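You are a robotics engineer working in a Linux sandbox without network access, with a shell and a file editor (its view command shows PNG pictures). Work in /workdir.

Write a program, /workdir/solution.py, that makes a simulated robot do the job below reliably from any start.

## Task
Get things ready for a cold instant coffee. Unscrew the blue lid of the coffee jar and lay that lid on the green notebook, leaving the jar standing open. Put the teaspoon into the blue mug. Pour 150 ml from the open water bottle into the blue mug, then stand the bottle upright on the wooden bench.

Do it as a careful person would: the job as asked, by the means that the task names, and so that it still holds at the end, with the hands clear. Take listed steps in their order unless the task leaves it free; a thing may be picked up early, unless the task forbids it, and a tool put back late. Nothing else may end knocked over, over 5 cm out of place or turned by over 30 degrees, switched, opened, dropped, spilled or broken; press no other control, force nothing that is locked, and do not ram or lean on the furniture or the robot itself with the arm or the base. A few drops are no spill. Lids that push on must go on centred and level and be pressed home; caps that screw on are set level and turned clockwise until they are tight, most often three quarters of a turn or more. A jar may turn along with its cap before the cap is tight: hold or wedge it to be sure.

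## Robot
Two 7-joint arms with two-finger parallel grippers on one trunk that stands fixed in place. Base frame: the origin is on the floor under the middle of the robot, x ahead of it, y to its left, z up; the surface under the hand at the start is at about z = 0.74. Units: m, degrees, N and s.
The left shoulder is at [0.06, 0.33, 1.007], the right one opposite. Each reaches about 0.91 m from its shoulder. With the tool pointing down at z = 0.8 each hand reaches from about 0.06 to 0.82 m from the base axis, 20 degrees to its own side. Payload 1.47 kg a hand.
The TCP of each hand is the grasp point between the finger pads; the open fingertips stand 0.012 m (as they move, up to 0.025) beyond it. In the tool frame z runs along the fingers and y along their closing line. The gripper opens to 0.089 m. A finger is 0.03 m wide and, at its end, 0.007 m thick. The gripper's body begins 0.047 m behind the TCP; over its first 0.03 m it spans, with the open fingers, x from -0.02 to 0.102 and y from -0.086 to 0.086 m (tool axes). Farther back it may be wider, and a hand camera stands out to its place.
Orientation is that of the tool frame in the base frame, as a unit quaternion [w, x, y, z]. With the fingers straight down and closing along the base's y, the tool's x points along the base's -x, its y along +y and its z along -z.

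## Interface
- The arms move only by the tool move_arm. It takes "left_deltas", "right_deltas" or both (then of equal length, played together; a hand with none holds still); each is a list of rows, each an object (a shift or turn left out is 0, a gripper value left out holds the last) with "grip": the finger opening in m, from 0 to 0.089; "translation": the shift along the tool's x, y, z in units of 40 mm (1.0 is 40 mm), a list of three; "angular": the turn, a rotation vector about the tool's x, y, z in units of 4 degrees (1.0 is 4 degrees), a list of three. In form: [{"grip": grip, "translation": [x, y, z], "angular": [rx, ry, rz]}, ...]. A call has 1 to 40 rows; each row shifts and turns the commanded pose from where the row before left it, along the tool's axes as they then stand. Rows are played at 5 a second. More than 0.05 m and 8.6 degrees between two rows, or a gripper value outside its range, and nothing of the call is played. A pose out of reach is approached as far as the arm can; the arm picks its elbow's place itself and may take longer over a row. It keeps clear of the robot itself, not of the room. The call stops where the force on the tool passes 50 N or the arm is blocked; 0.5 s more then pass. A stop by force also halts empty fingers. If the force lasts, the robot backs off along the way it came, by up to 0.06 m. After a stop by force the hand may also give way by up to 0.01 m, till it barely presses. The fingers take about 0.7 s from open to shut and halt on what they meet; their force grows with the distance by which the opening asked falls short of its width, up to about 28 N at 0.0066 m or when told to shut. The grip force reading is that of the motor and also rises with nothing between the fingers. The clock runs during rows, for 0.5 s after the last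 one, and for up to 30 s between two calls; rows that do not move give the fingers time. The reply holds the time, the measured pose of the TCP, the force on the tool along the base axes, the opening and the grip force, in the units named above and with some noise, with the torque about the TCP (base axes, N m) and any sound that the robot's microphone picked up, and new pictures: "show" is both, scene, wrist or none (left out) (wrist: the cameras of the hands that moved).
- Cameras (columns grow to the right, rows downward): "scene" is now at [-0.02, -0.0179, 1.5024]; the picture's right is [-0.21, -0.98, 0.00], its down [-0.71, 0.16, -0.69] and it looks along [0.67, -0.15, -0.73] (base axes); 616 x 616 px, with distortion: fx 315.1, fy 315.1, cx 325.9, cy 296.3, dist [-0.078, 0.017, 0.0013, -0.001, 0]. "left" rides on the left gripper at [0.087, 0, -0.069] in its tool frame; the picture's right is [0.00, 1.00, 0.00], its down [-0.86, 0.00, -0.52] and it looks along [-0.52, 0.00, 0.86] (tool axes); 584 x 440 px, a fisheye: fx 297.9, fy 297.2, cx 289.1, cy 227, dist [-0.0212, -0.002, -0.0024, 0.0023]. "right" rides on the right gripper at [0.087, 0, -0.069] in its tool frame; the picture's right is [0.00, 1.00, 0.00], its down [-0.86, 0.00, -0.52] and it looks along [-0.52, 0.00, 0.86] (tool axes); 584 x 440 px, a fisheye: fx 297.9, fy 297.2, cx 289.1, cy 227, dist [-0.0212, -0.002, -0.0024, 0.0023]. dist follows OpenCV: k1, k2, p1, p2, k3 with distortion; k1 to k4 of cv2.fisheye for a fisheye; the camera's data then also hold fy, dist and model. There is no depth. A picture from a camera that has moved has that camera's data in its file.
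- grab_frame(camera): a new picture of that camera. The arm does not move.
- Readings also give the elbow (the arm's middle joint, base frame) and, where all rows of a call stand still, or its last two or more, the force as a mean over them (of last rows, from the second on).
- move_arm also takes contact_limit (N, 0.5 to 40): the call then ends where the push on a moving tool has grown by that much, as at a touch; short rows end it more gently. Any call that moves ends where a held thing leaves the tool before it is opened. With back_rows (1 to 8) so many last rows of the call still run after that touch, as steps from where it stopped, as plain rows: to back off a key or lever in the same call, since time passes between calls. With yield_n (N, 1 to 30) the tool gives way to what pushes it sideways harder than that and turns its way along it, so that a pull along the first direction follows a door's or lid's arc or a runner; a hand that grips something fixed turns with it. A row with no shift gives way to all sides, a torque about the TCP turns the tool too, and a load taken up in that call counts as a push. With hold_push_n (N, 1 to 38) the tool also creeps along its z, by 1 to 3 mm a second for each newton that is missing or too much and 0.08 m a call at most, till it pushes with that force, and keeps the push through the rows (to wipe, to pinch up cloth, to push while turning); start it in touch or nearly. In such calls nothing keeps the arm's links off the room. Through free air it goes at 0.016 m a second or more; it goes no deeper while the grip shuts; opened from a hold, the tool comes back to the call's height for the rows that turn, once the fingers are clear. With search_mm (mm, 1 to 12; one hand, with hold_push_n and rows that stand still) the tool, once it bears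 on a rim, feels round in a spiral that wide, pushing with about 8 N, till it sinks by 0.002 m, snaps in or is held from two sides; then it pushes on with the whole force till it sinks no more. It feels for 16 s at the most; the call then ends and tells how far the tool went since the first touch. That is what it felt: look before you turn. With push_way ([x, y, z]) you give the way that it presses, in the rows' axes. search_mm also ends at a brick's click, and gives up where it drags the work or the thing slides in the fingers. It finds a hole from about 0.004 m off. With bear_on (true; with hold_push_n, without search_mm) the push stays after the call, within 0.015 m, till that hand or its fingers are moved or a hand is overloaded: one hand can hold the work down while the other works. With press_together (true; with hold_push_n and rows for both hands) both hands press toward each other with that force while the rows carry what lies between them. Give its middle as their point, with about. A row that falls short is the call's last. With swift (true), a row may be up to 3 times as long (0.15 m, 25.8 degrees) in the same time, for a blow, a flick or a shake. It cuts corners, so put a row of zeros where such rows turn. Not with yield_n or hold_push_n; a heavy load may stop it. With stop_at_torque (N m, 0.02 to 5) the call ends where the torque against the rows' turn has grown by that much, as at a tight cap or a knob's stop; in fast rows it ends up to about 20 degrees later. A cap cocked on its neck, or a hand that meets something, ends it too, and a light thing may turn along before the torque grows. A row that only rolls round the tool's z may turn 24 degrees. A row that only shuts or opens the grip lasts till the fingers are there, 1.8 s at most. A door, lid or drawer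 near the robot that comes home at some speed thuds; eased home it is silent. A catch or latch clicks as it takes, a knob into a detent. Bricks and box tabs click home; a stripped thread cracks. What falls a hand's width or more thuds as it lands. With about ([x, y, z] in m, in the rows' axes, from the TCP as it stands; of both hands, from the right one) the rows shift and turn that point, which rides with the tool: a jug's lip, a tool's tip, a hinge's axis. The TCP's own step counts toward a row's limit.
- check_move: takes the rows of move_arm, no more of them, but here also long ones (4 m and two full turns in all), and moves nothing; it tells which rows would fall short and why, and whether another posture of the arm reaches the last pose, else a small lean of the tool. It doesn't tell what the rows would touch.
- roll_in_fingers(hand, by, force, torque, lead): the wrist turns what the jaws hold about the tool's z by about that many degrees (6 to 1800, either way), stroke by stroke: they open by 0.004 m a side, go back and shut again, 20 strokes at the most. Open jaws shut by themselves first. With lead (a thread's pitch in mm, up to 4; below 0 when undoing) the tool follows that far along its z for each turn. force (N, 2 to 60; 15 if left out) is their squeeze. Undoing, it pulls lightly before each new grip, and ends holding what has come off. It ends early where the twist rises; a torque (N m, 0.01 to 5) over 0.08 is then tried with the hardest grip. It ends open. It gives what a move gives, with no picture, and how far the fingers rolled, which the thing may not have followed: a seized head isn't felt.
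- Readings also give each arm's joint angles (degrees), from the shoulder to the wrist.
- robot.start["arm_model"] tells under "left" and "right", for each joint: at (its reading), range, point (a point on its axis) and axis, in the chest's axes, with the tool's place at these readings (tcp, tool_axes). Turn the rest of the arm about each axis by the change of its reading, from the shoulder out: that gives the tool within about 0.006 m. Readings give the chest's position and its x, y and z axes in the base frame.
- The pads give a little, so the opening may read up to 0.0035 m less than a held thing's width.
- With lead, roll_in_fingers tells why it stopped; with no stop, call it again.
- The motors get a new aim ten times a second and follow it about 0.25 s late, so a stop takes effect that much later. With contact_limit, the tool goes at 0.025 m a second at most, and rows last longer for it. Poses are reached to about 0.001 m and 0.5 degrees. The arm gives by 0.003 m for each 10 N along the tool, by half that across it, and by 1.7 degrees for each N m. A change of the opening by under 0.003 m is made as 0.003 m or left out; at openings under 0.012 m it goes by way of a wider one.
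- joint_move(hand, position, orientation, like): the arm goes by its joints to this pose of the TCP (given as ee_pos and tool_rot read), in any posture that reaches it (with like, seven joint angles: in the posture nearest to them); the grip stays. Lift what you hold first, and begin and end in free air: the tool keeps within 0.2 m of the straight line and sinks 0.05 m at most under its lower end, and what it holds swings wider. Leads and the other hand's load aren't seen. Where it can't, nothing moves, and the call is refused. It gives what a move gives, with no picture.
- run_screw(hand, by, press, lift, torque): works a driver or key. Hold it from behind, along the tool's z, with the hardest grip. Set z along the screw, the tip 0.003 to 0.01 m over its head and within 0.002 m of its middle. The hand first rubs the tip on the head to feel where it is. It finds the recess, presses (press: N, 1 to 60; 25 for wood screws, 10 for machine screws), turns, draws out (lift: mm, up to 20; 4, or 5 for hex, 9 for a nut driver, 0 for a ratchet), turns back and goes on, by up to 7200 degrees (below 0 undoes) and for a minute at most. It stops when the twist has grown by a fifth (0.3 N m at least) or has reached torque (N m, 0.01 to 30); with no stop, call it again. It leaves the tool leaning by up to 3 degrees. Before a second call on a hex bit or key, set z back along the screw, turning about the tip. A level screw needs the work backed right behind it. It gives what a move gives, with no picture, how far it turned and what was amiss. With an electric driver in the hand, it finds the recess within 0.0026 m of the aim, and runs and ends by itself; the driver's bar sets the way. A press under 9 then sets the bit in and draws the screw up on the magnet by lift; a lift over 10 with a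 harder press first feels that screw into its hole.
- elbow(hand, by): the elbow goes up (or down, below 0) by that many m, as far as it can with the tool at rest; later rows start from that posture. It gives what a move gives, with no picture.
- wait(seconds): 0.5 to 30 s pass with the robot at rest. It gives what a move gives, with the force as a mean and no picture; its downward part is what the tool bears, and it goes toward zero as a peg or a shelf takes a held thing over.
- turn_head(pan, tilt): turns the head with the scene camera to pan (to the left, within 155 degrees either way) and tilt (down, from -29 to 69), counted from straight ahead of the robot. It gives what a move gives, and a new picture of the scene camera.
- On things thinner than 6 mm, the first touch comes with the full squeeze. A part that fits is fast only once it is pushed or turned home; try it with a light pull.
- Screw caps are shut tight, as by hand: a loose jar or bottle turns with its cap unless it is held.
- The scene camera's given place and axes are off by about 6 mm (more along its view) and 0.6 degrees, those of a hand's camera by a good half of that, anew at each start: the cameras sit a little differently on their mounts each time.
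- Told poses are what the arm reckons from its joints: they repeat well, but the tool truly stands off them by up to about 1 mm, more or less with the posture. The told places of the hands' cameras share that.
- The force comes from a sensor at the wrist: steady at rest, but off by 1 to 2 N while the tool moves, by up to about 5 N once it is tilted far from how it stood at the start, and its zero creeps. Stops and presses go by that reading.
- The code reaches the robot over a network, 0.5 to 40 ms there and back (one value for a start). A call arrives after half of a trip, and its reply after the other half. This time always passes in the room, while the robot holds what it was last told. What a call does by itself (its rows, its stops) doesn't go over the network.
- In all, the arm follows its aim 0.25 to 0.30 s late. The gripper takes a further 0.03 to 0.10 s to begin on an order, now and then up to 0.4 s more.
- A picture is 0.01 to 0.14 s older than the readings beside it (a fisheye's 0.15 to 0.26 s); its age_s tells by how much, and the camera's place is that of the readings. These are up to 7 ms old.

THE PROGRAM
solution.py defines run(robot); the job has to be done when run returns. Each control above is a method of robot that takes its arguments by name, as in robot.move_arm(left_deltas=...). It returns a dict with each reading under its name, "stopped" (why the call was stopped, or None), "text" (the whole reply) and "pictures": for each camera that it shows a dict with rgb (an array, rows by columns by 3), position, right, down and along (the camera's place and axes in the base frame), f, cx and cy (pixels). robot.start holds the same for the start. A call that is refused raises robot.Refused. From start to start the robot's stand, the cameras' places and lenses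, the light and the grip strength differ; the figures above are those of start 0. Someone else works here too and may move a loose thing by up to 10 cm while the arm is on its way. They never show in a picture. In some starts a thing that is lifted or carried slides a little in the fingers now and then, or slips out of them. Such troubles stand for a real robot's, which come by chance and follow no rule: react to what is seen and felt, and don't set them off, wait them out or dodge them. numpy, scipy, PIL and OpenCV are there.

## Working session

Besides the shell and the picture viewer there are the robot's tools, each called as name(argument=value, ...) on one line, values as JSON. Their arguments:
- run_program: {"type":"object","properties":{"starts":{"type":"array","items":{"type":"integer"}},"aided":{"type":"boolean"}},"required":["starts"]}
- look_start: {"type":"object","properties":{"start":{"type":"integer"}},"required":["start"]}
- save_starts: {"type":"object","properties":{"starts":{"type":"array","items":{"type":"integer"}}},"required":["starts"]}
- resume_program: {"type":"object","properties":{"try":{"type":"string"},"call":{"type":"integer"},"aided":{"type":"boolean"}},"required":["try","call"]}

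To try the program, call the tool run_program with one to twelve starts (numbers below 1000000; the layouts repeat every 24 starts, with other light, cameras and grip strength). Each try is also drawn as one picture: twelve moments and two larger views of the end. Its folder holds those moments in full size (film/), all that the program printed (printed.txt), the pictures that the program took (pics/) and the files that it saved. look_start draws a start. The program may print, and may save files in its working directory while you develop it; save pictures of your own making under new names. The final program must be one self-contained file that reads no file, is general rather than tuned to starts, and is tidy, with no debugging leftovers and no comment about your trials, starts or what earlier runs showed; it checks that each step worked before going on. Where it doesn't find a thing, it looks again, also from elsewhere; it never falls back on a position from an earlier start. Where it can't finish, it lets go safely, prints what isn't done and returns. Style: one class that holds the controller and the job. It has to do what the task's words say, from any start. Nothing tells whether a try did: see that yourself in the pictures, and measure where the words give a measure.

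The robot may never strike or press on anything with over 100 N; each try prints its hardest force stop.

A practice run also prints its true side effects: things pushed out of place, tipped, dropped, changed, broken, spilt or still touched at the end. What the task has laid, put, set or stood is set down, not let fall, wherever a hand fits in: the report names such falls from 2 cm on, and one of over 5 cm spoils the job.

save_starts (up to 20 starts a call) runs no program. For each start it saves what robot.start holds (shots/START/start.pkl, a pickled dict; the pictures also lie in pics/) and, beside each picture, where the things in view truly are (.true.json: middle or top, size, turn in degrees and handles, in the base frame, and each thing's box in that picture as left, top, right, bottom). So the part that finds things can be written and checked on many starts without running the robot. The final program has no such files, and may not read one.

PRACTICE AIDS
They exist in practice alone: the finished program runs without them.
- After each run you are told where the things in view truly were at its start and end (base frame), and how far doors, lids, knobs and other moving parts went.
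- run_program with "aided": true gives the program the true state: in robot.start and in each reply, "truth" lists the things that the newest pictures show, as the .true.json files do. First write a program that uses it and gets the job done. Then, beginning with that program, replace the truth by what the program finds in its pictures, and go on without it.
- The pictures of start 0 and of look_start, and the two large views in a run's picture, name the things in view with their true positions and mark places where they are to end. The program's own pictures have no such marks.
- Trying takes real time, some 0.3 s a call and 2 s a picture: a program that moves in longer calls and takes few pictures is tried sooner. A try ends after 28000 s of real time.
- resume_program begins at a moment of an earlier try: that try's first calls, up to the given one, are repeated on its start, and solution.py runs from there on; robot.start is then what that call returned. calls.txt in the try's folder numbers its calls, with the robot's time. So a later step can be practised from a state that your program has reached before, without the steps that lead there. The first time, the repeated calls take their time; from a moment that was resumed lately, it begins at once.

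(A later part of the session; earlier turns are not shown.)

```bash
cd /workdir; cat src/a_head.py src/b_find.py
```

```text
"""Cold instant coffee: open the jar, put the spoon into the mug and pour 150 ml of water."""
import itertools
from functools import partial
from types import SimpleNamespace

import cv2
import numpy as np
from scipy.optimize import least_squares
from scipy.spatial import cKDTree
from scipy.spatial.transform import Rotation

HANDS = ("left", "right")
OTHER = {"left": "right", "right": "left"}
SIDE = {"left": 1, "right": -1}
BENCH = 0.74
OPEN = 0.089
TRIES = 6
ABOVE_ALL = 0.965
MIDDLE = np.array([0.5, 0.0, 0.0])
UP = np.array([0.0, 0.0, 1.0])
CAMERA = np.array([0.087, 0.0, -0.069])
WOOD = np.array([180.0, 124.0, 52.0])
# Layers of a picture: log of blue/red, log of green/red, log of brightness, strength of edges.
TINT, GREEN, LIGHT, EDGE = range(4)


# ---------------------------------------------------------------- geometry

def turn(axis, degrees):
    return Rotation.from_euler(axis, degrees, degrees=True).as_matrix()


def aim(azimuth, pitch):
    """Tool axes with the fingers toward azimuth, pitched down, the camera on top."""
    return turn("z", azimuth) @ turn("y", pitch) @ np.array([[0, 0, 1], [0, -1, 0], [1, 0, 0]])


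def heading(azimuth):
    return turn("z", azimuth)[:, 0]


def bearing(way):
    return np.degrees(np.arctan2(way[1], way[0]))


def at(place, z):
    return np.array([place[0], place[1], z])


def shifted(pose, by):
    return pose[0] + by, pose[1]


def raised(pose, z):
    return at(pose[0], max(pose[0][2], z)), pose[1]


def backed(pose, by):
    return shifted(pose, -by * pose[1][:, 2])


def home(hand):
    return np.array([0.37, 0.26 * SIDE[hand], 1.08]), aim(180, 90)


def lookout(point, azimuth, depression, distance):
    """Tool pose whose camera sees a point from that far, looking toward azimuth and down."""
    tool = aim(azimuth, depression - 25)
    return point - distance * aim(azimuth, depression)[:, 2] - tool @ CAMERA, tool


def ramp(value, low, high):
    return np.clip((value - low) / (high - low), 0, 1)


def grid(xs, ys):
    return np.stack(np.meshgrid(xs, ys, indexing="ij"), -1)


def lifted(xy, z):
    return np.concatenate([xy, np.broadcast_to(z, xy.shape[:-1])[..., None]], -1)


def between(poses, step, angle):
    """The poses of a path of straight legs, at most step and angle apart, without its first."""
    for (p0, r0), (p1, r1) in zip(poses, poses[1:]):
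        swing = Rotation.from_matrix(r0.T @ r1).as_rotvec()
        count = int(max(np.linalg.norm(p1 - p0) / step, np.degrees(np.linalg.norm(swing)) / angle)) + 1
        for part in np.arange(1, count + 1) / count:
            yield p0 + part * (p1 - p0), r0 @ Rotation.from_rotvec(part * swing).as_matrix()


def rows_along(poses, step, angle):
    path = [poses[0], *between(poses, step, angle)]
    return [{"translation": (r0.T @ (p1 - p0) / 0.04).tolist(),
             "angular": (Rotation.from_matrix(r0.T @ r1).as_rotvec(degrees=True) / 4).tolist()}
            for (p0, r0), (p1, r1) in zip(path, path[1:])]


def box(*spans):
    """Points on the faces of a box."""
    ticks = [np.linspace(low, high, int(abs(high - low) / 0.016) + 2) for low, high in spans]
    points = np.array(list(itertools.product(*ticks)))
    return points[np.isclose(points[:, :, None], np.array(spans)).any((1, 2))]


def fingertip(gap):
    """How far the fingertips stand beyond the TCP."""
    return 0.025 - 0.013 * (gap / OPEN) ** 3


def tube(radii, heights):
    """Points on rings about the z axis."""
    angles = np.radians(np.arange(0, 360, 20))
    return np.array([[r * np.cos(a), r * np.sin(a), z] for r, z in np.broadcast(radii, heights) for a in angles])


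def hand_parts(gap):
    """Convex parts of a hand as points in its tool frame; its own camera sees the first seven."""
    tip, half = fingertip(gap), gap / 2
    jaw = [box((-0.015, 0.015), (half, half + 0.008), (tip - 0.045, tip)),
           box((-0.018, 0.018), (half, half + 0.016), (tip - 0.06, tip - 0.04)),
           box((-0.02, 0.02), (half, max(half + 0.042, 0.055)), (-0.08, tip - 0.062))]
    return jaw + [part * [1, -1, 1] for part in jaw] + [
        box((-0.03, 0.03), (-0.052, 0.052), (-0.075, -0.055)),
        box((0.04, 0.105), (-0.016, 0.016), (-0.11, -0.058)),
        tube(0.053, np.linspace(-0.15, -0.075, 6)),
        tube(0.048, np.linspace(-0.3, -0.15, 9))]


# ---------------------------------------------------------------- pictures

def project(view, points):
    """Pixels of base-frame points in a fisheye picture."""
    local = (points - view.place) @ view.axes.T
    across = np.hypot(local[..., 0], local[..., 1]) + 1e-9
    angle = np.arctan2(across, local[..., 2])
    bent = angle * np.polyval([*view.lens[::-1], 1], np.minimum(angle, 1.5) ** 2)
    return (local[..., :2] * (bent / across)[..., None] * view.focal + view.centre).astype(np.float32)


def sample(view, points, image=None):
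    """Layers of a picture at a 2-D array of points; NaN where they are not seen."""
    return cv2.remap(view.layers if image is None else image, project(view, points), None,
                     cv2.INTER_LINEAR, borderValue=(np.nan,) * 4)


def landmarks(view):
    """Features of the bench top: their places, descriptors and rays in the camera's axes."""
    corner = np.array([0.2, -0.5])
    points = lifted(corner + 0.001 * grid(np.arange(650), np.arange(1050)), BENCH + 0.005)
    light = sample(view, points)[..., LIGHT]
    rays = points - view.place
    usable = np.isfinite(light) & (-rays[..., 2] > 0.55 * np.linalg.norm(rays, axis=-1))
    usable = cv2.erode(usable.astype(np.uint8), np.ones((15, 15)))
    image = np.clip(np.exp(0.6 * np.nan_to_num(light)) * 9, 0, 255).astype(np.uint8)
    keys, marks = cv2.SIFT_create(contrastThreshold=0.015).detectAndCompute(image, usable)
    small = [i for i, key in enumerate(keys) if key.size < 14]
    places = lifted(corner + 0.001 * np.array([keys[i].pt[::-1] for i in small]), BENCH + 0.005)
    rays = (places - view.place) @ view.axes.T
    return places, marks[small], rays / np.linalg.norm(rays, axis=1, keepdims=True)


def mount_errors(views):
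    """Shift and turn of each hand's camera on its mount that make the rays of matched features meet."""
    found = [landmarks(view) for view in views]
    pairs = []
    for i, j in itertools.combinations(range(len(views)), 2):
        near = np.linalg.norm(found[i][0][:, None] - found[j][0], axis=-1) < 0.025
        for match in cv2.BFMatcher().knnMatch(found[i][1], found[j][1], 2, near.astype(np.uint8)):
            if len(match) == 2 and match[0].distance < min(0.7 * match[1].distance, 200):
                pairs.append((i, j, found[i][2][match[0].queryIdx], found[j][2][match[0].trainIdx]))
    first, second, first_rays, second_rays = map(np.array, zip(*pairs))
    owner = [HANDS.index(view.hand) for view in views]
    told_places = np.array([view.place for view in views])
    told_axes = np.array([view.axes for view in views])
    spread = np.array([0.003] * 3 + [0.006] * 3)

    def misses(x):
        x = x.reshape(-1, 6) * spread
        error = x[owner] + 0.2 * x[2:]
        places = told_places + np.einsum("ni,nij->nj", error[:, :3], told_axes)
        axes = Rotation.from_rotvec(error[:, 3:]).as_matrix() @ told_axes
        normal = np.cross(np.einsum("ni,nij->nj", first_rays, axes[first]),
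                          np.einsum("ni,nij->nj", second_rays, axes[second]))
        return 1000 * ((places[first] - places[second]) * normal).sum(1) / np.linalg.norm(normal, axis=1)

    x = np.zeros(6 * (2 + len(views)))
    for scale in (4, 2, 1, 0.6, 0.6):
        weight = 0.7 / np.hypot(1, misses(x) / scale)
        x = least_squares(lambda y: np.concatenate([weight * misses(y), y]), x, max_nfev=3).x
    return dict(zip(HANDS, x[:12].reshape(2, 6) * spread))


def white_balance(views):
    """Gains that give the lit bench its known colour in one camera's pictures."""
    points = lifted(grid(np.arange(0.23, 0.7, 0.01), np.arange(-0.35, 0.45, 0.01)), BENCH)
    pixels = np.concatenate([sample(view, points, view.rgb).reshape(-1, 3) for view in views])
    pixels = pixels[pixels.max(1) < 250]
    return WOOD / np.median(pixels[pixels[:, 1] > np.median(pixels[:, 1])], 0)


# ---------------------------------------------------------------- what the things look like
# A cue function takes a view, an array of supposed places and the width of its probes. It gives,
# for each place, a row of marks up to 1 that tell how well the picture bears that place out.

LID_RADIUS, LID_HEIGHT, JAR_TOP = 0.033, 0.026, 0.906
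MUG_RADIUS, MUG_TOP = 0.039, 0.835
BOTTLE_RADIUS, BOTTLE_TOP = 0.032, 0.953
NOTEBOOK_TOP = 0.753
SPOON_BOWL, SPOON_TIP = 0.066, 0.088
NEAR, FAR, SIDES = np.arange(-75, 76, 15), np.arange(105, 256, 15), np.array([[-90], [90]])


def around(view, places, radius, z, degrees):
    """Layers on circles about upright axes; 0 degrees faces the camera and 90 is on the outline."""
    radius, z, angle = (a.ravel() for a in np.broadcast_arrays(radius, z, np.radians(degrees)))
    offset = (view.place[:2] - places[:, :2]) @ [[1], [1j]]
    skew = np.minimum(radius / np.abs(offset), 0.9)
    spoke = (np.cos(angle) + skew + 1j * np.sqrt(1 - skew ** 2) * np.sin(angle)) / (1 + skew * np.cos(angle))
    spoke = radius * spoke * offset / np.abs(offset)
    return sample(view, lifted(places[:, None, :2] + np.stack([spoke.real, spoke.imag], -1), z))


def step(view, places, radius, z, degrees, out, up):
    """Layers just within a circular edge, less those just beyond it."""
    return (around(view, places, radius - out, z - up, degrees)
            - around(view, places, radius + out, z + up, degrees))


def lid_cues(view, places, width, top=JAR_TOP):
    edges = [step(view, places, LID_RADIUS, top, FAR if view.place[2] > top else NEAR, width, width),
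             step(view, places, LID_RADIUS, top - np.array([0.005, 0.012, 0.02]), SIDES, 1.4 * width, 0),
             step(view, places, LID_RADIUS, top - LID_HEIGHT, NEAR, width, -width)]
    fill = around(view, places, np.array([[0.008], [0.022]]), top - 0.008, np.arange(0, 360, 45))
    return [np.tanh(np.hstack(edges)[..., TINT] / 0.8), ramp(fill[..., TINT], -0.5, -0.1)]


def mug_cues(view, places, width):
    outline = [step(view, places, MUG_RADIUS + 0.0005, MUG_TOP, FAR, width, width),
               step(view, places, MUG_RADIUS + 0.0005, np.array([0.78, 0.795, 0.81, 0.825]), SIDES, 1.4 * width, 0)]
    rim = step(view, places, MUG_RADIUS - 0.003, MUG_TOP, NEAR, width, -width)
    wall = around(view, places, MUG_RADIUS, np.array([[0.785], [0.81]]), NEAR[2:-2])
    mouth = around(view, places, 0.025, MUG_TOP, np.arange(0, 360, 45))
    return [np.tanh(np.hstack(outline)[..., TINT] / 0.35), np.tanh(-rim[..., TINT] / 0.5),
            ramp(wall[..., TINT], -1.0, -0.6), ramp(mouth[..., TINT], -0.1, -0.5)]


def bottle_cues(view, places, width):
    ring = around(view, places, 0.0155, 0.9385, NEAR)
    beside = [around(view, places, 0.0155 + 3 * width, 0.9385, SIDES), around(view, places, 0.017, 0.927, NEAR[3:-3])]
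    orange = np.hstack([ramp(ring[..., TINT], -1.3, -1.7), ramp(np.hstack(beside)[..., TINT], -1.7, -1.3)])
    hem = step(view, places, BOTTLE_RADIUS, 0.8005, NEAR, width, -width)
    sides = step(view, places, BOTTLE_RADIUS, np.array([0.81, 0.82, 0.83, 0.84]), SIDES, 1.4 * width, 0)
    label = around(view, places, BOTTLE_RADIUS, np.array([[0.826], [0.84]]), NEAR[1:-1:2])
    return [2 * orange - 1, np.tanh(hem[..., GREEN] / 0.15),
            np.tanh(np.abs(sides[..., GREEN]) / 0.1 + np.abs(sides[..., LIGHT]) / 0.4),
            ramp(label[..., TINT], -1.35, -0.95) * ramp(label[..., TINT], -0.2, -0.45)]


def flat(view, places, along, across, z):
    """Layers at points fixed to a flat thing, whose place has an azimuth as its third number."""
    along, across, z = (a.ravel() for a in np.broadcast_arrays(along, across, z))
    spoke = (along + 1j * across) * np.exp(1j * np.radians(places[:, 2:]))
    return sample(view, lifted(places[:, None, :2] + np.stack([spoke.real, spoke.imag], -1), z))


def notebook_cues(view, places, width):
    def green(along, across):
        layers = flat(view, places, along, across, NOTEBOOK_TOP)
        return ramp(layers[..., GREEN], -0.15, 0.1) * ramp(layers[..., TINT], -0.1, -0.35)

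    angles = np.radians(np.arange(0, 360, 10))
    along, across = np.cos(angles), np.sin(angles)
    border = np.maximum(np.abs(along), np.abs(across))
    inner, outer = (green((0.105 + grown) * along / border, (0.074 + grown) * across / border)
                    for grown in (-0.002 - 2 * width, 0.002 + 2 * width))
    return [green(0.06 * along, 0.06 * across), inner - outer]


def spoon_cues(view, places, width):
    """A spoon's place is the point where its handle is pinched and the azimuth from there to its bowl."""
    def probe(along, across, z):
        return flat(view, places, SPOON_BOWL + along, across, z)

    def outline(inner, outer, beside):
        return np.tanh(np.abs(inner - outer)[..., LIGHT] / 0.25) + 0.5 * inner[..., EDGE] - 1.5 * beside[..., EDGE]

    angles = np.radians(np.arange(-150, 151, 20))
    bowl = [probe((0.022 + grown) * np.cos(angles), (0.0148 + grown) * np.sin(angles), 0.751)
            for grown in (-width, width, 0.016)]
    along = np.linspace(-0.036, -0.114, 10)
    z = np.interp(along, [-0.118, -0.022], [0.743, 0.754])
    half = np.interp(along, [-0.118, -0.022], [0.0045, 0.003])
    handle = [probe(along, np.array([[-1], [1]]) * (half + grown), z) for grown in (-width, width, 0.016)]
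    steel = ramp(probe(0.017 * np.cos(angles), 0.011 * np.sin(angles), 0.75)[..., TINT], -1.2, -0.9)
    greyer = np.tanh((handle[0] - handle[2])[..., TINT] / 0.15)
    return [outline(*bowl) / 1.5, steel, outline(*handle) / 1.5 + 0.35 * greyer]


def rate(cues, views, places, width):
    """Mark of each place: the weakest kind of cue counts most, and what is out of sight counts little."""
    kinds = [np.hstack(kind) for kind in zip(*(cues(view, places, width) for view in views))]
    marks = [np.nansum(kind, 1) / np.maximum(np.isfinite(kind).sum(1), 0.5 * kind.shape[1]) for kind in kinds]
    return 0.65 * np.mean(marks, 0) + 0.35 * np.min(marks, 0)


def best_place(cues, views, places):
    """The best of the supposed places, refined, and its mark."""
    marks = rate(cues, views, places, 0.003)
    size = places.shape[1]
    offsets = np.array(list(itertools.product(range(-2, 3), repeat=size))) * [1, 1, 700][:size]
    for kept, spacing, width in ((16, 0.0017, 0.002), (4, 0.0008, 0.0013), (1, 0.0004, 0.0013)):
        places = (places[np.argsort(-marks)[:kept], None] + spacing * offsets).reshape(-1, size)
        marks = rate(cues, views, places, width)
    place = np.average(places, 0, np.exp((marks - marks.max()) / 0.01))
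    return place, rate(cues, views, place[None], 0.002)[0]


def locate(cues, views, middle, reach):
    """Searches the square of that reach about a point for a thing; gives its place and mark."""
    ahead = {spoon_cues: SPOON_BOWL, notebook_cues: 0}.get(cues)
    if ahead:
        middle = middle[:2] + ahead * heading(middle[2])[:2]
    xs, ys = (np.arange(max(c - reach, low), min(c + reach, high), 0.005)
              for c, low, high in zip(middle, (0.21, -0.48), (0.78, 0.5)))
    places = grid(xs, ys).reshape(-1, 2)
    if ahead is not None:
        # A flat thing is sought by its round part first, and only then in all directions.
        marks = rate(lambda *args: cues(*args)[:-1], views, lifted(places - [ahead, 0], 0.0), 0.003)
        spots = places[np.argsort(-marks)[:300]]
        places = np.vstack([lifted(spots - ahead * heading(azimuth)[:2], azimuth) for azimuth in range(-180, 180, 4)])
    return best_place(cues, views, places)


def handle_azimuth(views, mug):
    """Where the mug's handle points: its blue bow lies in a plane through the mug's axis."""
    azimuths = np.arange(-180, 180, 5)
    bow = np.array([[0.052, 0.818], [0.062, 0.815], [0.069, 0.807], [0.072, 0.795], [0.069, 0.783], [0.06, 0.773]])
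    points = np.array([[at(mug, z) + r * heading(azimuth) for r, z in bow] for azimuth in azimuths])
    blue = np.hstack([ramp(sample(view, points)[..., TINT], -1.0, -0.3) for view in views])
    marks = blue - np.maximum(np.roll(blue, 4, 0), np.roll(blue, -4, 0))
    return azimuths[np.argmax(np.nansum(marks, 1) / (np.isfinite(marks).sum(1) + 3))]


def stem_azimuth(view, mug, about):
    """Where a spoon's handle leans over the mug's rim, and its mark: it shows as a thin streak."""
    leans = np.array(list(itertools.product(about + np.arange(-36, 37, 1.5), (0.45, 0.55, 0.65), (-0.25, 0, 0.25))))
    rise = np.linspace(-0.016, 0.028, 16)
    spoke = (0.0355 + (leans[:, 1:2] + 1j * leans[:, 2:]) * rise) * np.exp(1j * np.radians(leans[:, :1]))
    points = lifted(mug + np.stack([spoke.real, spoke.imag], -1), MUG_TOP + rise)
    aside = np.cross(points - view.place, points[:, -1:] - points[:, :1])
    aside *= 0.005 / np.linalg.norm(aside, axis=-1, keepdims=True)
    left, middle, right = (sample(view, points + side * aside)[..., LIGHT] for side in (-1, 0, 1))
    darker = np.minimum(left, right) - middle
    marks = np.nan_to_num(ramp(darker, 0.05, 0.25)).mean(1)
    return leans[marks.argmax(), 0], marks.max()


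def clutter(views):
    """Middles of the 1 cm cells of the bench where edges crowd in all pictures: low things lie there."""
    points = lifted(grid(np.arange(0.22, 0.78, 0.002), np.arange(-0.5, 0.6, 0.002)), BENCH + 0.015)
    crowding = []
    for view in views:
        light = np.log(np.exp(sample(view, points)[..., LIGHT]) + 25)
        edges = np.hypot(*np.gradient(light)) > 0.06
        crowding.append(np.where(np.isfinite(light), cv2.blur(1.0 * edges, (17, 17)), np.nan))
    crowding = np.array(crowding)[:, 2::5, 2::5]
    crowded = (crowding > 0.3).sum(0) > 0.6 * np.isfinite(crowding).sum(0) + 0.5
    crowded = cv2.morphologyEx(crowded.astype(np.uint8), cv2.MORPH_OPEN, np.ones((3, 3)))
    return points[2::5, 2::5][crowded > 0][:, :2]


CUES = {"jar": lid_cues, "mug": mug_cues, "bottle": bottle_cues, "notebook": notebook_cues, "spoon": spoon_cues}
# Upright cylinders that enclose each thing: x and y from its place, radius and top.
SHAPES = {"jar": [(0, 0, 0.041, 0.885), (0, 0, 0.034, JAR_TOP)],
          "mug": [(0, 0, 0.04, MUG_TOP)],
          "bottle": [(0, 0, 0.033, 0.89), (0, 0, 0.024, 0.92), (0, 0, 0.016, BOTTLE_TOP)],
          "notebook": [(0, 0, 0.13, NOTEBOOK_TOP)],
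          "spoon": [(0, 0, 0.03, 0.755)],
          "lid": [(0, 0, 0.034, NOTEBOOK_TOP + LID_HEIGHT)]}
```

```bash
cd /workdir; cat src/m_core.py src/n_plan.py
```

```text
class ColdCoffee:
    def __init__(self, robot):
        self.robot = robot
        self.state = robot.start
        self.mount = {hand: np.zeros(6) for hand in HANDS}
        self.gains = {hand: np.ones(3) for hand in HANDS}
        self.load = {}
        self.places = {}
        self.clutter = np.empty((0, 2))
        self.lid_top = JAR_TOP
        self.mug_handle = None
        self.spoon_lean = None
        self.pour_azimuth = None
        self.tilt = 0
        self.steepest = None
        self.poured = 0

    # ------------------------------------------------------------ readings

    def pose(self, hand, state=None):
        state = state or self.state
        w, x, y, z = state[hand + "_tool_rot"]
        return np.array(state[hand + "_ee_pos"], float), Rotation.from_quat([x, y, z, w]).as_matrix()

    def gap(self, hand):
        return self.state[hand + "_finger_gap"]

    def load_parts(self, hand):
        return self.load[hand].parts if hand in self.load else []

    def view(self, hand, state, blanked=HANDS):
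        """A hand camera's picture with its corrected pose; the hands and their loads are blanked out."""
        picture = state["pictures"][hand]
        axes = Rotation.from_matrix([picture[name] for name in ("right", "down", "along")]).as_matrix()
        view = SimpleNamespace(
            hand=hand, lens=picture["dist"][:4],
            place=picture["position"] + self.mount[hand][:3] @ axes,
            axes=Rotation.from_rotvec(self.mount[hand][3:]).as_matrix() @ axes,
            focal=np.array([picture["f"], picture["fy"]]), centre=np.array([picture["cx"], picture["cy"]]),
            rgb=(picture["rgb"] * self.gains[hand]).astype(np.float32))
        height, width = view.rgb.shape[:2]
        hidden = np.ones((height, width), np.uint8)
        cv2.circle(hidden, (width // 2, height // 2), int(1.03 * picture["f"]), 0, -1)
        for owner in blanked:
            place, tool = self.pose(owner, state)
            parts = hand_parts(state[owner + "_finger_gap"])
            for part in (parts[:7] if owner == hand else parts) + self.load_parts(owner):
                points = part @ tool.T + place
                points = points[(points - view.place) @ view.axes[2] > 0.005]
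                if len(points):
                    cv2.fillConvexPoly(hidden, cv2.convexHull(project(view, points).astype(np.int32)), 1)
        view.rgb[cv2.dilate(hidden, np.ones((7, 7))) > 0] = np.nan
        red, green, blue = cv2.split(np.log(cv2.GaussianBlur(view.rgb, (5, 5), 0.8) + 3))
        light = (red + 2 * green + blue) / 4
        edge = np.hypot(cv2.Sobel(light, -1, 1, 0), cv2.Sobel(light, -1, 0, 1)) / 8
        edge = cv2.GaussianBlur(ramp(edge, 0.02, 0.08), (3, 3), 0)
        view.layers = cv2.merge([blue - red, green - red, light, edge])
        return view

    # ------------------------------------------------------------ plain moves

    def play(self, rows, **options):
        """Plays lists of rows, one for each hand named; tells whether the arm was stopped."""
        count = max(map(len, rows.values()))
        for first in range(0, count, 40):
            deltas = {hand + "_deltas": (own + [{}] * (count - len(own)))[first:first + 40]
                      for hand, own in rows.items()}
            self.state = self.robot.move_arm(**deltas, **options)
            stopped = self.state["stopped"] or ""
            for hand, load in self.load.items():
                if self.gap(hand) < load.gap - 0.005 or "left the tool" in stopped and hand in rows:
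                    self.lose(hand)
            if stopped:
                return True
        return False

    def take(self, hand, name, parts):
        """Notes that a hand now holds a thing, whose convex parts are given in the tool frame."""
        self.load[hand] = SimpleNamespace(name=name, parts=parts, gap=self.gap(hand), rest=self.pose(hand),
                                          place=self.places.pop(name))

    def lose(self, hand):
        """Takes the hand away from where a thing has slipped out of it."""
        load = self.load.pop(hand)
        self.places[load.name] = np.concatenate([self.pose(hand)[0][:2], load.place[2:]])
        self.grip(hand, min(load.gap + 0.026, OPEN))
        self.move(hand, backed(self.pose(hand), 0.1), contact_limit=8)
        raise RuntimeError(f"the {load.name} has slipped out of the fingers", load.name)

    def move(self, hand, *poses, step=0.03, angle=6, **options):
        return self.play({hand: rows_along([self.pose(hand), *poses], step, angle)}, **options)

    def grip(self, hand, gap):
        self.play({hand: [{"grip": gap}]})
        return self.gap(hand)

    def snapshot(self, *hands):
        self.play({hand: [{}, {}] for hand in hands}, show="wrist")
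        return self.state

    def look(self, *hands):
        state = self.snapshot(*hands)
        return [self.view(hand, state) for hand in hands]

    def calibrate(self):
        """Looks over the bench with both hands and works out each camera's mount error and colour cast."""
        shots = [self.state]
        for y, z, azimuth, pitch in ((0.2, 1.03, 150, 75), (0.22, 1.02, 55, 58), (0.23, 1.01, 90, 35)):
            self.play({hand: rows_along([self.pose(hand), (np.array([0.43, side * y, z]),
                                                           aim(-side * azimuth, pitch))], 0.03, 6)
                       for hand, side in SIDE.items()})
            shots.append(self.snapshot(*HANDS))
        views = [self.view(hand, shot) for shot in shots for hand in HANDS]
        self.gains = {hand: white_balance([view for view in views if view.hand == hand]) for hand in HANDS}
        self.mount = mount_errors(views)
        return [self.view(hand, shot) for shot in shots for hand in HANDS]

    # ------------------------------------------------------------ planned moves

    def shape(self, name):
        """Upright cylinders that enclose a thing; the mug has its handle and perhaps the spoon's."""
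        parts = []
        if name == "mug":
            parts += [(self.mug_handle, out, 0.009, 0.826) for out in (0.048, 0.058, 0.069)]
            if self.spoon_lean is not None:
                parts += [(self.mug_handle + self.spoon_lean, out, 0.012, 0.875) for out in (0.04, 0.055)]
        return SHAPES[name] + [(*(out * heading(azimuth)[:2]), radius, top) for azimuth, out, radius, top in parts]

    def outline(self, hand, poses, loaded=True):
        parts = np.vstack(hand_parts(self.gap(hand)) + self.load_parts(hand) * loaded)
        return np.vstack([parts @ tool.T + place for place, tool in poses])

    def clearance(self, hand, path, without=()):
        """Least distance of a hand and its load on a path from the bench, the things and the other hand."""
        points = self.outline(hand, [path[0], *between(path, 0.015, 6)], "load" not in without)
        other = cKDTree(self.outline(OTHER[hand], [self.pose(OTHER[hand])]))
        gaps = [other.query(points, distance_upper_bound=0.05)[0].min() - 0.01]
        points = points[points[:, 2] < 1.0]
        if "bench" not in without:
            gaps.append(points[:, 2].min(initial=1) - BENCH)
        beside = cKDTree(self.clutter).query(points[:, :2], distance_upper_bound=0.05)[0] - 0.005
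        gaps.append(max(np.maximum(beside, points[:, 2] - 0.776).min(initial=1), 0.001))
        for name in self.places.keys() - without:
            for x, y, radius, top in self.shape(name):
                beside = np.linalg.norm(points[:, :2] - self.places[name][:2] - [x, y], axis=1) - radius
                gaps.append(np.maximum(beside, points[:, 2] - top).min(initial=1))
        return min(gaps)

    def roomiest(self, hand, paths, enough, without=()):
        """The paths that touch nothing: those with enough room in their order, then the tighter ones."""
        tight = []
        for path in paths:
            room = self.clearance(hand, path, without)
            if room >= enough:
                yield path
            elif room > 0:
                tight.append((round(room, 3), path))
        yield from (path for _, path in sorted(tight, key=lambda pair: -pair[0]))

    def reaches(self, hand, path):
        rows = rows_along([self.pose(hand), *path], 0.2, 30)
        return "fall short" not in self.robot.check_move(**{hand + "_deltas": rows[:40]})["text"]

    def routes(self, hand, goal):
        """Ways to a pose: straight, over the top or by way of home; a load rather goes round a thing than over it."""
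        here = self.pose(hand)
        yield [here, goal]
        if hand in self.load:
            middle = (here[0] + goal[0])[:2] / 2
            hub = min((self.places[name] for name in ("jar", "mug")), key=lambda place: np.linalg.norm(place - middle))
            first, last, z = bearing(here[0][:2] - hub), bearing(goal[0][:2] - hub), max(here[0][2], goal[0][2])
            for radius, turns in itertools.product((0.1, 0.14, 0.17), (-360, 360)):
                arc = np.linspace(first, first + (last - first) % turns, 7)[1:-1]
                yield [here, raised(here, z), *((at(hub, z) + radius * heading(a), goal[1]) for a in arc), goal]
        for z in (1.02, 1.1):
            yield [here, raised(here, z), raised(goal, z), goal]
        if hand not in self.load:
            yield [here, raised(here, 1.05), home(hand), raised(goal, 1.05), goal]

    def travel(self, hand, route):
        """Follows a route: briskly above the things, slowly and feeling for contact among them."""
        poses = list(between([self.pose(hand), *route], 0.03, 6))
        for low, leg in itertools.groupby(poses, lambda pose: self.outline(hand, [pose])[:, 2].min() < ABOVE_ALL):
            if self.move(hand, *leg, step=0.031, angle=6.5, **({"contact_limit": 12} if low else {})):
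                self.move(hand, shifted(self.pose(hand), 0.02 * UP), contact_limit=12)
                raise RuntimeError(f"the {hand} arm has met something")

    def make_room(self, hand):
        """Edges a hand away from what it stands too close to."""
        here = self.pose(hand)
        ways = [-here[1][:, 2], UP, *map(heading, range(0, 360, 45))]
        way = max(ways, key=lambda way: sum(self.clearance(hand, [shifted(here, by * way)]) for by in (0.01, 0.025, 0.05)))
        self.move(hand, shifted(here, 0.05 * way), contact_limit=8)

    def enter(self, hand, paths, without=()):
        """Takes a hand to the start of the best of these paths that the arm can follow; gives that path."""
        if self.clearance(hand, [self.pose(hand)]) <= 0:
            self.make_room(hand)
        for _ in range(2):
            for path in self.roomiest(hand, paths, 0.009, without):
                enough = min(0.022, *(self.clearance(hand, [pose]) for pose in (self.pose(hand), path[0]))) - 0.002
                for route in itertools.islice(self.roomiest(hand, self.routes(hand, path[0]), max(enough, 0.001)), 4):
                    if self.reaches(hand, route[1:] + path[1:]):
                        self.travel(hand, route[1:])
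                        return path
            self.state = self.robot.elbow(hand=hand, by=0.3)
        raise RuntimeError(f"the {hand} hand has no clear way")

    def park(self, hand):
        self.enter(hand, [[home(hand)]])
        self.state = self.robot.elbow(hand=hand, by=0.3)

    def lower(self, hand, by, force):
        """Lowers a hand gently until it or its load touches; tells whether it did."""
        return self.move(hand, shifted(self.pose(hand), -by * UP), step=0.0015, contact_limit=force)

    def release(self, hand, by):
        """Opens the fingers a little and draws them back."""
        self.grip(hand, min(self.load.pop(hand).gap + by, OPEN))
        self.move(hand, backed(self.pose(hand), 0.1), contact_limit=8)

    # ------------------------------------------------------------ finding and approaching

    def watch(self, hand, place, swing=0):
        """Takes a hand to where its camera has a good view of a place."""
        self.enter(hand, [[lookout(at(place, 0.82), SIDE[hand] * (swing + change - 90), 55, distance)]
                          for distance in (0.35, 0.42) for change in (0, -20, 20, -40, 40)])

    def cues(self, name):
        return partial(lid_cues, top=self.lid_top) if name == "lid" else CUES[name]

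    def recognise(self, name, views, middle, reach):
        """Notes where the pictures show a thing; tells whether they show it clearly."""
        if name == "lid":
            self.lid_top = max((BENCH + LID_HEIGHT, NOTEBOOK_TOP + LID_HEIGHT, JAR_TOP + 0.004),
                               key=lambda top: locate(partial(lid_cues, top=top), views, middle, reach)[1])
        for hands in (HANDS, ["left"], ["right"]):
            chosen = [view for view in views if view.hand in hands]
            place, mark = locate(self.cues(name), chosen, middle, reach) if chosen else (None, 0)
            if mark > (0.52 if len(chosen) == len(views) else 0.56):
                self.places[name] = place
                if name == "mug":
                    self.mug_handle = handle_azimuth(chosen, place)
                return True
        return False

    def find(self, name):
        """Looks for a thing with the free hands, about where it was and then from other sides and farther afield."""
        place = self.places.get(name, MIDDLE)
        hands = [hand for hand in HANDS if hand not in self.load]
        for swings, reach in (((-25, 25), 0.15), ((-55, 0, 45), 0.25), ((-70, -10, 55), 0.7)):
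            views = []
            for swing in swings:
                for hand in hands:
                    self.watch(hand, place, swing)
                views += self.look(*hands)
            if self.recognise(name, views, place, reach):
                for hand in hands:
                    self.park(hand)
                return
        raise RuntimeError(f"the {name} is not to be seen")

    def stays(self, name, views):
        """Whether the pictures still show a thing where it is thought to be."""
        place = self.places[name]
        mark = best_place(self.cues(name), views, place[None])[1]
        found, best = locate(self.cues(name), views, place, 0.045)
        play = 0.013 if name in ("notebook", "spoon") else 0.009
        return best > 0.42 and (mark > best - 0.08 or np.linalg.norm((found - place)[:2]) < play)

    def confirm(self, name, *hands):
        if not self.stays(name, self.look(*hands)):
            raise RuntimeError(f"the {name} is not where it was", name)

    def approach(self, hand, name, path, step, watchers):
        """Follows a path toward a thing in short steps, looking after each; backs off if it has moved."""
        done = []
        for pose in [path[0], *between(path, step, 30)]:
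            if done and self.move(hand, pose, contact_limit=8) or not self.stays(name, self.look(*watchers)):
                self.move(hand, *done[::-1], path[0], contact_limit=8)
                raise RuntimeError(f"the {name} is not where it was", name)
            done.append(pose)

    def grasp(self, hand, name, width, clear):
        """Shuts the fingers on a thing of that width; else opens them and goes back to the clear pose."""
        gap = self.gap(hand)
        if abs(self.grip(hand, 0) - width) > 0.005:
            self.grip(hand, gap)
            self.move(hand, clear, contact_limit=8)
            raise RuntimeError(f"the {name} is not in the fingers", name)
```

```bash
cd /workdir; cat src/p_jar.py src/q_spoon.py src/r_pour.py src/s_job.py
```

```text
    # ------------------------------------------------------------ the jar

    def take_lid(self):
        self.take("right", "lid", [tube(LID_RADIUS + 0.002, np.array([-0.004, 0.01, 0.026]))])

    def unscrew_lid(self):
        """Holds the jar by its waist with the left hand and turns the lid off with the right one."""
        jar = self.places["jar"]
        self.places.pop("lid", None)
        self.enter("right", [[(at(jar, 1.06), aim(azimuth, 90))] for azimuth in (170, -170, 150)])
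        self.play({"left": [{"grip": OPEN}], "right": [{"grip": 0.08}]})
        holds = [backed((at(jar, 0.812), aim(azimuth, 2)), 0.006) for azimuth in (-100, -110, -95, -120, -130, -140)]
        path = self.enter("left", [[backed(hold, 0.11), hold] for hold in holds], {"jar"})
        self.approach("left", "jar", path, 0.028, HANDS)
        self.grasp("left", "jar", 0.077, path[0])
        try:
            jar = self.places["jar"] = self.places["lid"] = locate(lid_cues, self.look(*HANDS), jar, 0.01)[0]
            tool = aim(bearing(path[0][1][:, 2]) - 90, 90)
            self.move("right", (at(jar, 0.96), tool), step=0.01)
            self.move("right", (at(jar, JAR_TOP - 0.003), tool), contact_limit=6)
            self.grasp("right", "lid", 2 * LID_RADIUS, (at(jar, 1.0), tool))
            for _ in range(3):
                self.state = self.robot.roll_in_fingers(hand="right", by=-900, force=30, lead=-3, torque=2.0)
                if "come off" in self.state["text"]:
                    break
            else:
                self.grip("right", 0.08)
                self.move("right", (at(jar, 1.0), tool), contact_limit=8)
                raise RuntimeError("the lid does not come off", "lid")
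            self.grasp("right", "lid", 2 * LID_RADIUS, (at(jar, 1.0), tool))
            self.take_lid()
            if self.move("right", raised(self.pose("right"), 0.96), contact_limit=8):
                self.release("right", 0.015)
                raise RuntimeError("the lid still hangs on its thread", "jar")
        finally:
            self.grip("left", OPEN)
            self.move("left", path[0], contact_limit=8)
        self.park("left")

    def pick_lid(self):
        """Takes a lid that lies loose from above."""
        lid = self.places["lid"]
        self.grip("right", OPEN)
        path = self.enter("right", [[(at(lid, self.lid_top + up), aim(azimuth, 90)) for up in (0.12, 0.002)]
                                    for azimuth in (180, 150, -150, 120, -120, 90)], {"lid", "notebook", "bench"})
        self.approach("right", "lid", path, 0.04, ["right"])
        self.grasp("right", "lid", 2 * LID_RADIUS, path[0])
        self.take_lid()
        self.move("right", path[0], contact_limit=8)

    def open_jar(self):
        """Takes the lid off the jar and lays it on the middle of the notebook."""
        if "right" not in self.load:
            if self.lid_top >= JAR_TOP:
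                self.unscrew_lid()
            else:
                self.pick_lid()
        notebook = self.places["notebook"]
        path = self.enter("right", [[(at(notebook, z), aim(azimuth, 90)) for z in (0.95, 0.815)]
                                    for azimuth in (180, 150, -150, 120, 90)])
        self.approach("right", "notebook", path, 0.04, ["right"])
        self.lower("right", 0.055, 4)
        self.places["lid"], self.lid_top = notebook[:2], NOTEBOOK_TOP + LID_HEIGHT
        self.release("right", 0.017)
        self.move("right", path[0])
        self.confirm("lid", "right")
        self.confirm("notebook", "right")

    # ------------------------------------------------------------ the spoon

    def holding_spoon(self, hand, tip, azimuth, pitch):
        """Tool pose that has the spoon's tip at a point, the spoon pointing toward azimuth and down by pitch."""
        own_tip, own_axes = self.load[hand].frame
        tool = aim(azimuth, pitch) @ own_axes.T
        return tip - tool @ own_tip, tool

    def pick_spoon(self):
        """Pinches the spoon's handle with the hand on its side and raises it until it hangs upright."""
        spoon = self.places["spoon"]
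        hand = "left" if heading(spoon[2])[1] < 0 else "right"
        self.grip(hand, 0.034)
        tools = [aim(spoon[2], pitch) for pitch in (45, 55, 65)]
        pinches = [(at(spoon, BENCH + 0.008) - tool @ [-0.015, 0, fingertip(0.034)], tool) for tool in tools]
        path = self.enter(hand, [[shifted(pinch, 0.11 * UP), pinch] for pinch in pinches], {"spoon", "bench"})
        self.approach(hand, "spoon", path, 0.04, [hand])
        self.lower(hand, 0.014, 3)
        self.move(hand, shifted(self.pose(hand), 0.001 * UP))
        self.grasp(hand, "spoon", 0.008, path[0])
        place, tool = self.pose(hand)
        tip, axes = (at(spoon, 0.752) + SPOON_TIP * heading(spoon[2]) - place) @ tool, tool.T @ aim(spoon[2], -1)
        self.take(hand, "spoon", [tip + box((-0.008, 0.002), (-0.015, 0.015), (-0.045, 0)) @ axes.T,
                                  tip + box((-0.008, 0.002), (-0.005, 0.005), (-0.14, -0.045)) @ axes.T])
        self.load[hand].frame = tip, axes
        self.move(hand, shifted((place, tool), 0.008 * UP))
        paths = []
        for back, azimuth in itertools.product((0, 0.05), (-150, 180, -120, 150, spoon[2])):
            swing = (azimuth - spoon[2] + 180) % 360 - 180
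            paths.append([self.pose(hand)])
            for part in (0.25, 0.5, 0.75, 1):
                way, pitch = spoon[2] + part * swing, 88 * part
                tip = at(spoon, 0.76) + SPOON_TIP * np.cos(np.radians(pitch)) * heading(way) - part * back * heading(spoon[2])
                paths[-1].append(self.holding_spoon(hand, tip, way, pitch))
        self.move(hand, *self.enter(hand, paths, {"bench"})[1:], step=0.008, angle=5)
        return hand

    def put_spoon(self):
        """Lowers the spoon into the mug, leans it toward the far rim and lets it go."""
        hand = next(iter(self.load), None) or self.pick_spoon()
        mug = self.places["mug"]
        self.watch(OTHER[hand], mug, 10)
        steps = ((0, 0.875, 88), (0, 0.8, 88), (0.018, 0.775, 66))
        paths = {azimuth: [self.holding_spoon(hand, at(mug, z) + out * heading(azimuth), azimuth, pitch)
                           for out, z, pitch in steps] for azimuth in (-160, 180, -140, 160, -120)}
        path = self.enter(hand, list(paths.values()), {"load", "mug"})
        self.approach(hand, "mug", path[:2], 0.026, HANDS)
        if not self.move(hand, path[2], step=0.004, angle=3, contact_limit=3):
            self.lower(hand, 0.04, 2)
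        lean = next(azimuth for azimuth in paths if paths[azimuth] is path) + 180
        self.release(hand, 0.012)
        self.spoon_lean = lean - self.mug_handle
        self.park(hand)
        if not self.stays("mug", self.look(OTHER[hand])):
            self.find("mug")
        for swing in (10, -25, 40):
            self.watch(OTHER[hand], self.places["mug"], swing)
            lean, mark = stem_azimuth(*self.look(OTHER[hand]), self.places["mug"], self.mug_handle + self.spoon_lean)
            if mark > 0.42:
                self.spoon_lean = lean - self.mug_handle
                return
        self.spoon_lean, self.places["spoon"] = None, np.append(mug, 0)
        raise RuntimeError("the spoon is not in the mug", "spoon")

    # ------------------------------------------------------------ the water

    def pick_bottle(self):
        """Takes the bottle from the side with the right hand and lifts it a little."""
        bottle = self.places["bottle"]
        self.watch("left", bottle, -20)
        self.grip("right", OPEN)
        holds = [(at(bottle, BOTTLE_GRASP), aim(azimuth, 4)) for azimuth in (90, 105, 75, 120, 60, 45, 30)]
        path = self.enter("right", [[backed(hold, 0.11), hold] for hold in holds], {"bottle"})
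        self.approach("right", "bottle", path, 0.028, HANDS)
        self.grasp("right", "bottle", 2 * BOTTLE_RADIUS, path[0])
        self.take("right", "bottle", bottle_parts(BOTTLE_GRASP))
        vars(self.load["right"]).update(grasp=BOTTLE_GRASP, firm=True)
        self.move("right", shifted(path[1], BOTTLE_LIFT * UP), step=0.005)
        self.follow_slide()

    def follow_slide(self):
        """Looks how far the bottle has slid through the fingers and makes up for it."""
        load, view = self.load["right"], self.view("right", self.snapshot("right"), ())
        pose = self.pose("right")
        grasp = bottle_grasp(view, pose)
        if grasp is None or grasp > HIGHEST_GRASP:
            load.firm = False
            raise RuntimeError("the bottle does not sit well in the fingers")
        if abs(grasp - load.grasp) > 0.002:
            self.move("right", shifted(pose, (grasp - load.grasp) * pose[1] @ BOTTLE_HOLD[2]))
            load.grasp, load.parts, load.rest = grasp, bottle_parts(grasp), (at(load.rest[0], grasp), load.rest[1])

    def tipped(self, azimuth, tilt):
        return tipped(self.places["mug"], azimuth, tilt, self.load["right"].grasp)

    def bring_bottle(self):
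        """Sets the left camera to look into the mug and carries the bottle to the mug's side."""
        mug = self.places["mug"]
        self.grip("left", 0.02)
        self.enter("left", [[lookout(at(mug, 0.825), azimuth, 53, 0.28)] for azimuth in (-55, -40, -70, -25)])
        self.confirm("mug", "left")
        paths = {azimuth: [self.tipped(azimuth, tilt) for tilt in range(0, LAST_TILT + 1, 5)]
                 for azimuth in (20, 30, 10, 40, 0, 50)}
        path = self.enter("right", list(paths.values()))
        self.pour_azimuth = next(azimuth for azimuth in paths if paths[azimuth] is path)

    def tip_to(self, tilt, angle=2.0):
        """Tips the bottle in rows of that angle."""
        tilts = np.linspace(self.tilt, tilt, int(abs(tilt - self.tilt) / angle) + 2)
        poses = [self.tipped(self.pour_azimuth, each) for each in tilts]
        if self.play({"right": rows_along(poses, 0.03, 6)}):
            self.move("right", poses[0], step=0.01, angle=3)
            raise RuntimeError("the bottle has met something", "mug")
        self.tilt = tilt

    def mug_wall(self):
        views = self.look("left")
        if not self.stays("mug", views):
            raise RuntimeError("the mug is not where it was", "mug")
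        return inner_wall(*views, self.places["mug"])

    def pour_share(self, before):
        """Pours a little less than is missing and reads the amount in the mug from its water line."""
        if self.steepest is None:
            tilt, usual, most = FIRST_TILT, 20, WANTED_ML
        else:
            more = (WANTED_ML - self.poured) / MOST_ML_PER_DEGREE
            tilt, usual, most = self.steepest + more, USUAL_ML_PER_DEGREE * more, MOST_ML_PER_DEGREE * more
        if tilt > LAST_TILT:
            raise RuntimeError("the bottle has run dry")
        self.follow_slide()
        self.tip_to(min(self.steepest or tilt, tilt - 3) - 1, 1.5)
        self.tip_to(tilt, 0.4)
        self.state = self.robot.wait(seconds=5)
        self.tip_to(RESTING_TILT)
        low, high = (MUG_FLOOR + (self.poured + ml) / MUG_ML_PER_M for ml in (-15, most + 30))
        self.steepest, self.poured = tilt, self.poured + usual
        line = water_line(before, self.mug_wall(), low, high)
        if line is not None:
            self.poured = (line - MUG_FLOOR) * MUG_ML_PER_M

    def pour_water(self):
        if "right" in self.load and not self.load["right"].firm:
            self.put_back("right")
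        if "right" not in self.load:
            self.pick_bottle()
        self.bring_bottle()
        try:
            for tilt in (0, RESTING_TILT / 2, RESTING_TILT):
                self.follow_slide()
                self.tip_to(tilt)
                before = self.mug_wall()
            while self.poured < WANTED_ML - 4:
                self.pour_share(before)
        finally:
            if "right" in self.load:
                self.tip_to(0)
            self.tilt = 0

    def put_back(self, hand):
        """Sets what a hand holds down where it was taken from, or next to that if the place is not free."""
        load = self.load[hand]
        shifts = [np.zeros(3)] + [by * heading(azimuth) for by in (0.03, 0.06) for azimuth in range(0, 360, 60)]
        paths = [[(load.rest[0] + shift + up * UP, turn("z", swing) @ load.rest[1]) for up in (BOTTLE_LIFT, 0)]
                 for shift in shifts for swing in (0, 20, -20)]
        path = self.enter(hand, paths, {"bench", "jar"} if load.name == "lid" else {"bench"})
        self.lower(hand, 0.045, 4)
        self.places[load.name] = np.append(path[0][0][:2], load.place[2:])
        self.release(hand, 0.026)

    def stand_bottle(self):
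        if "right" in self.load:
            self.watch("left", self.load["right"].place, -20)
            self.put_back("right")
            self.confirm("bottle", *HANDS)

    # ------------------------------------------------------------ the job

    def survey(self):
        views = self.calibrate()
        for name in CUES:
            self.recognise(name, [view for view in views if view.hand == "left" or name != "spoon"], MIDDLE, 0.7)
        for hand in HANDS:
            self.park(hand)
        for name in CUES.keys() - self.places.keys():
            self.find(name)
        cells = clutter(views)
        self.clutter = cells[cKDTree([place[:2] for place in self.places.values()]).query(cells)[0] > 0.1]

    def review(self):
        """Takes the free hands out of the way and makes sure of the tall things that they could knock."""
        for hand in HANDS:
            if hand not in self.load:
                self.park(hand)
        if not self.load:
            views = self.look(*HANDS)
            for name in ("mug", "bottle"):
                if name in self.places and not self.stays(name, views):
                    self.find(name)

    def attempt(self, step):
        """Does a step; after a setback, looks anew for the thing that it names and takes the step up again."""
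        lost = []
        for left in reversed(range(TRIES)):
            try:
                while lost:
                    self.find(lost[-1])
                    lost.pop()
                if self.places:
                    self.review()
                return step()
            except RuntimeError as setback:
                if not left:
                    raise
                reason, *names = setback.args
                print(f"Trying again: {reason}.")
                lost += names

    def let_go(self):
        for hand in HANDS:
            try:
                if hand in self.load:
                    self.put_back(hand)
                self.park(hand)
            except (RuntimeError, self.robot.Refused) as setback:
                print(f"The {hand} hand stays where it is: {setback.args[0]}.")

    def run(self):
        steps = {"finding the things": self.survey, "laying the jar's lid on the notebook": self.open_jar,
                 "putting the spoon into the mug": self.put_spoon, "pouring the water": self.pour_water,
                 "standing the bottle on the bench": self.stand_bottle}
        for done, step in enumerate(steps.values()):
            try:
                self.attempt(step)
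            except (RuntimeError, self.robot.Refused) as setback:
                print(f"Giving up: {setback.args[0]}. Not done: {', '.join(list(steps)[done:])}.")
                break
        else:
            print(f"Done; the mug holds about {self.poured:.0f} ml.")
        self.let_go()
```

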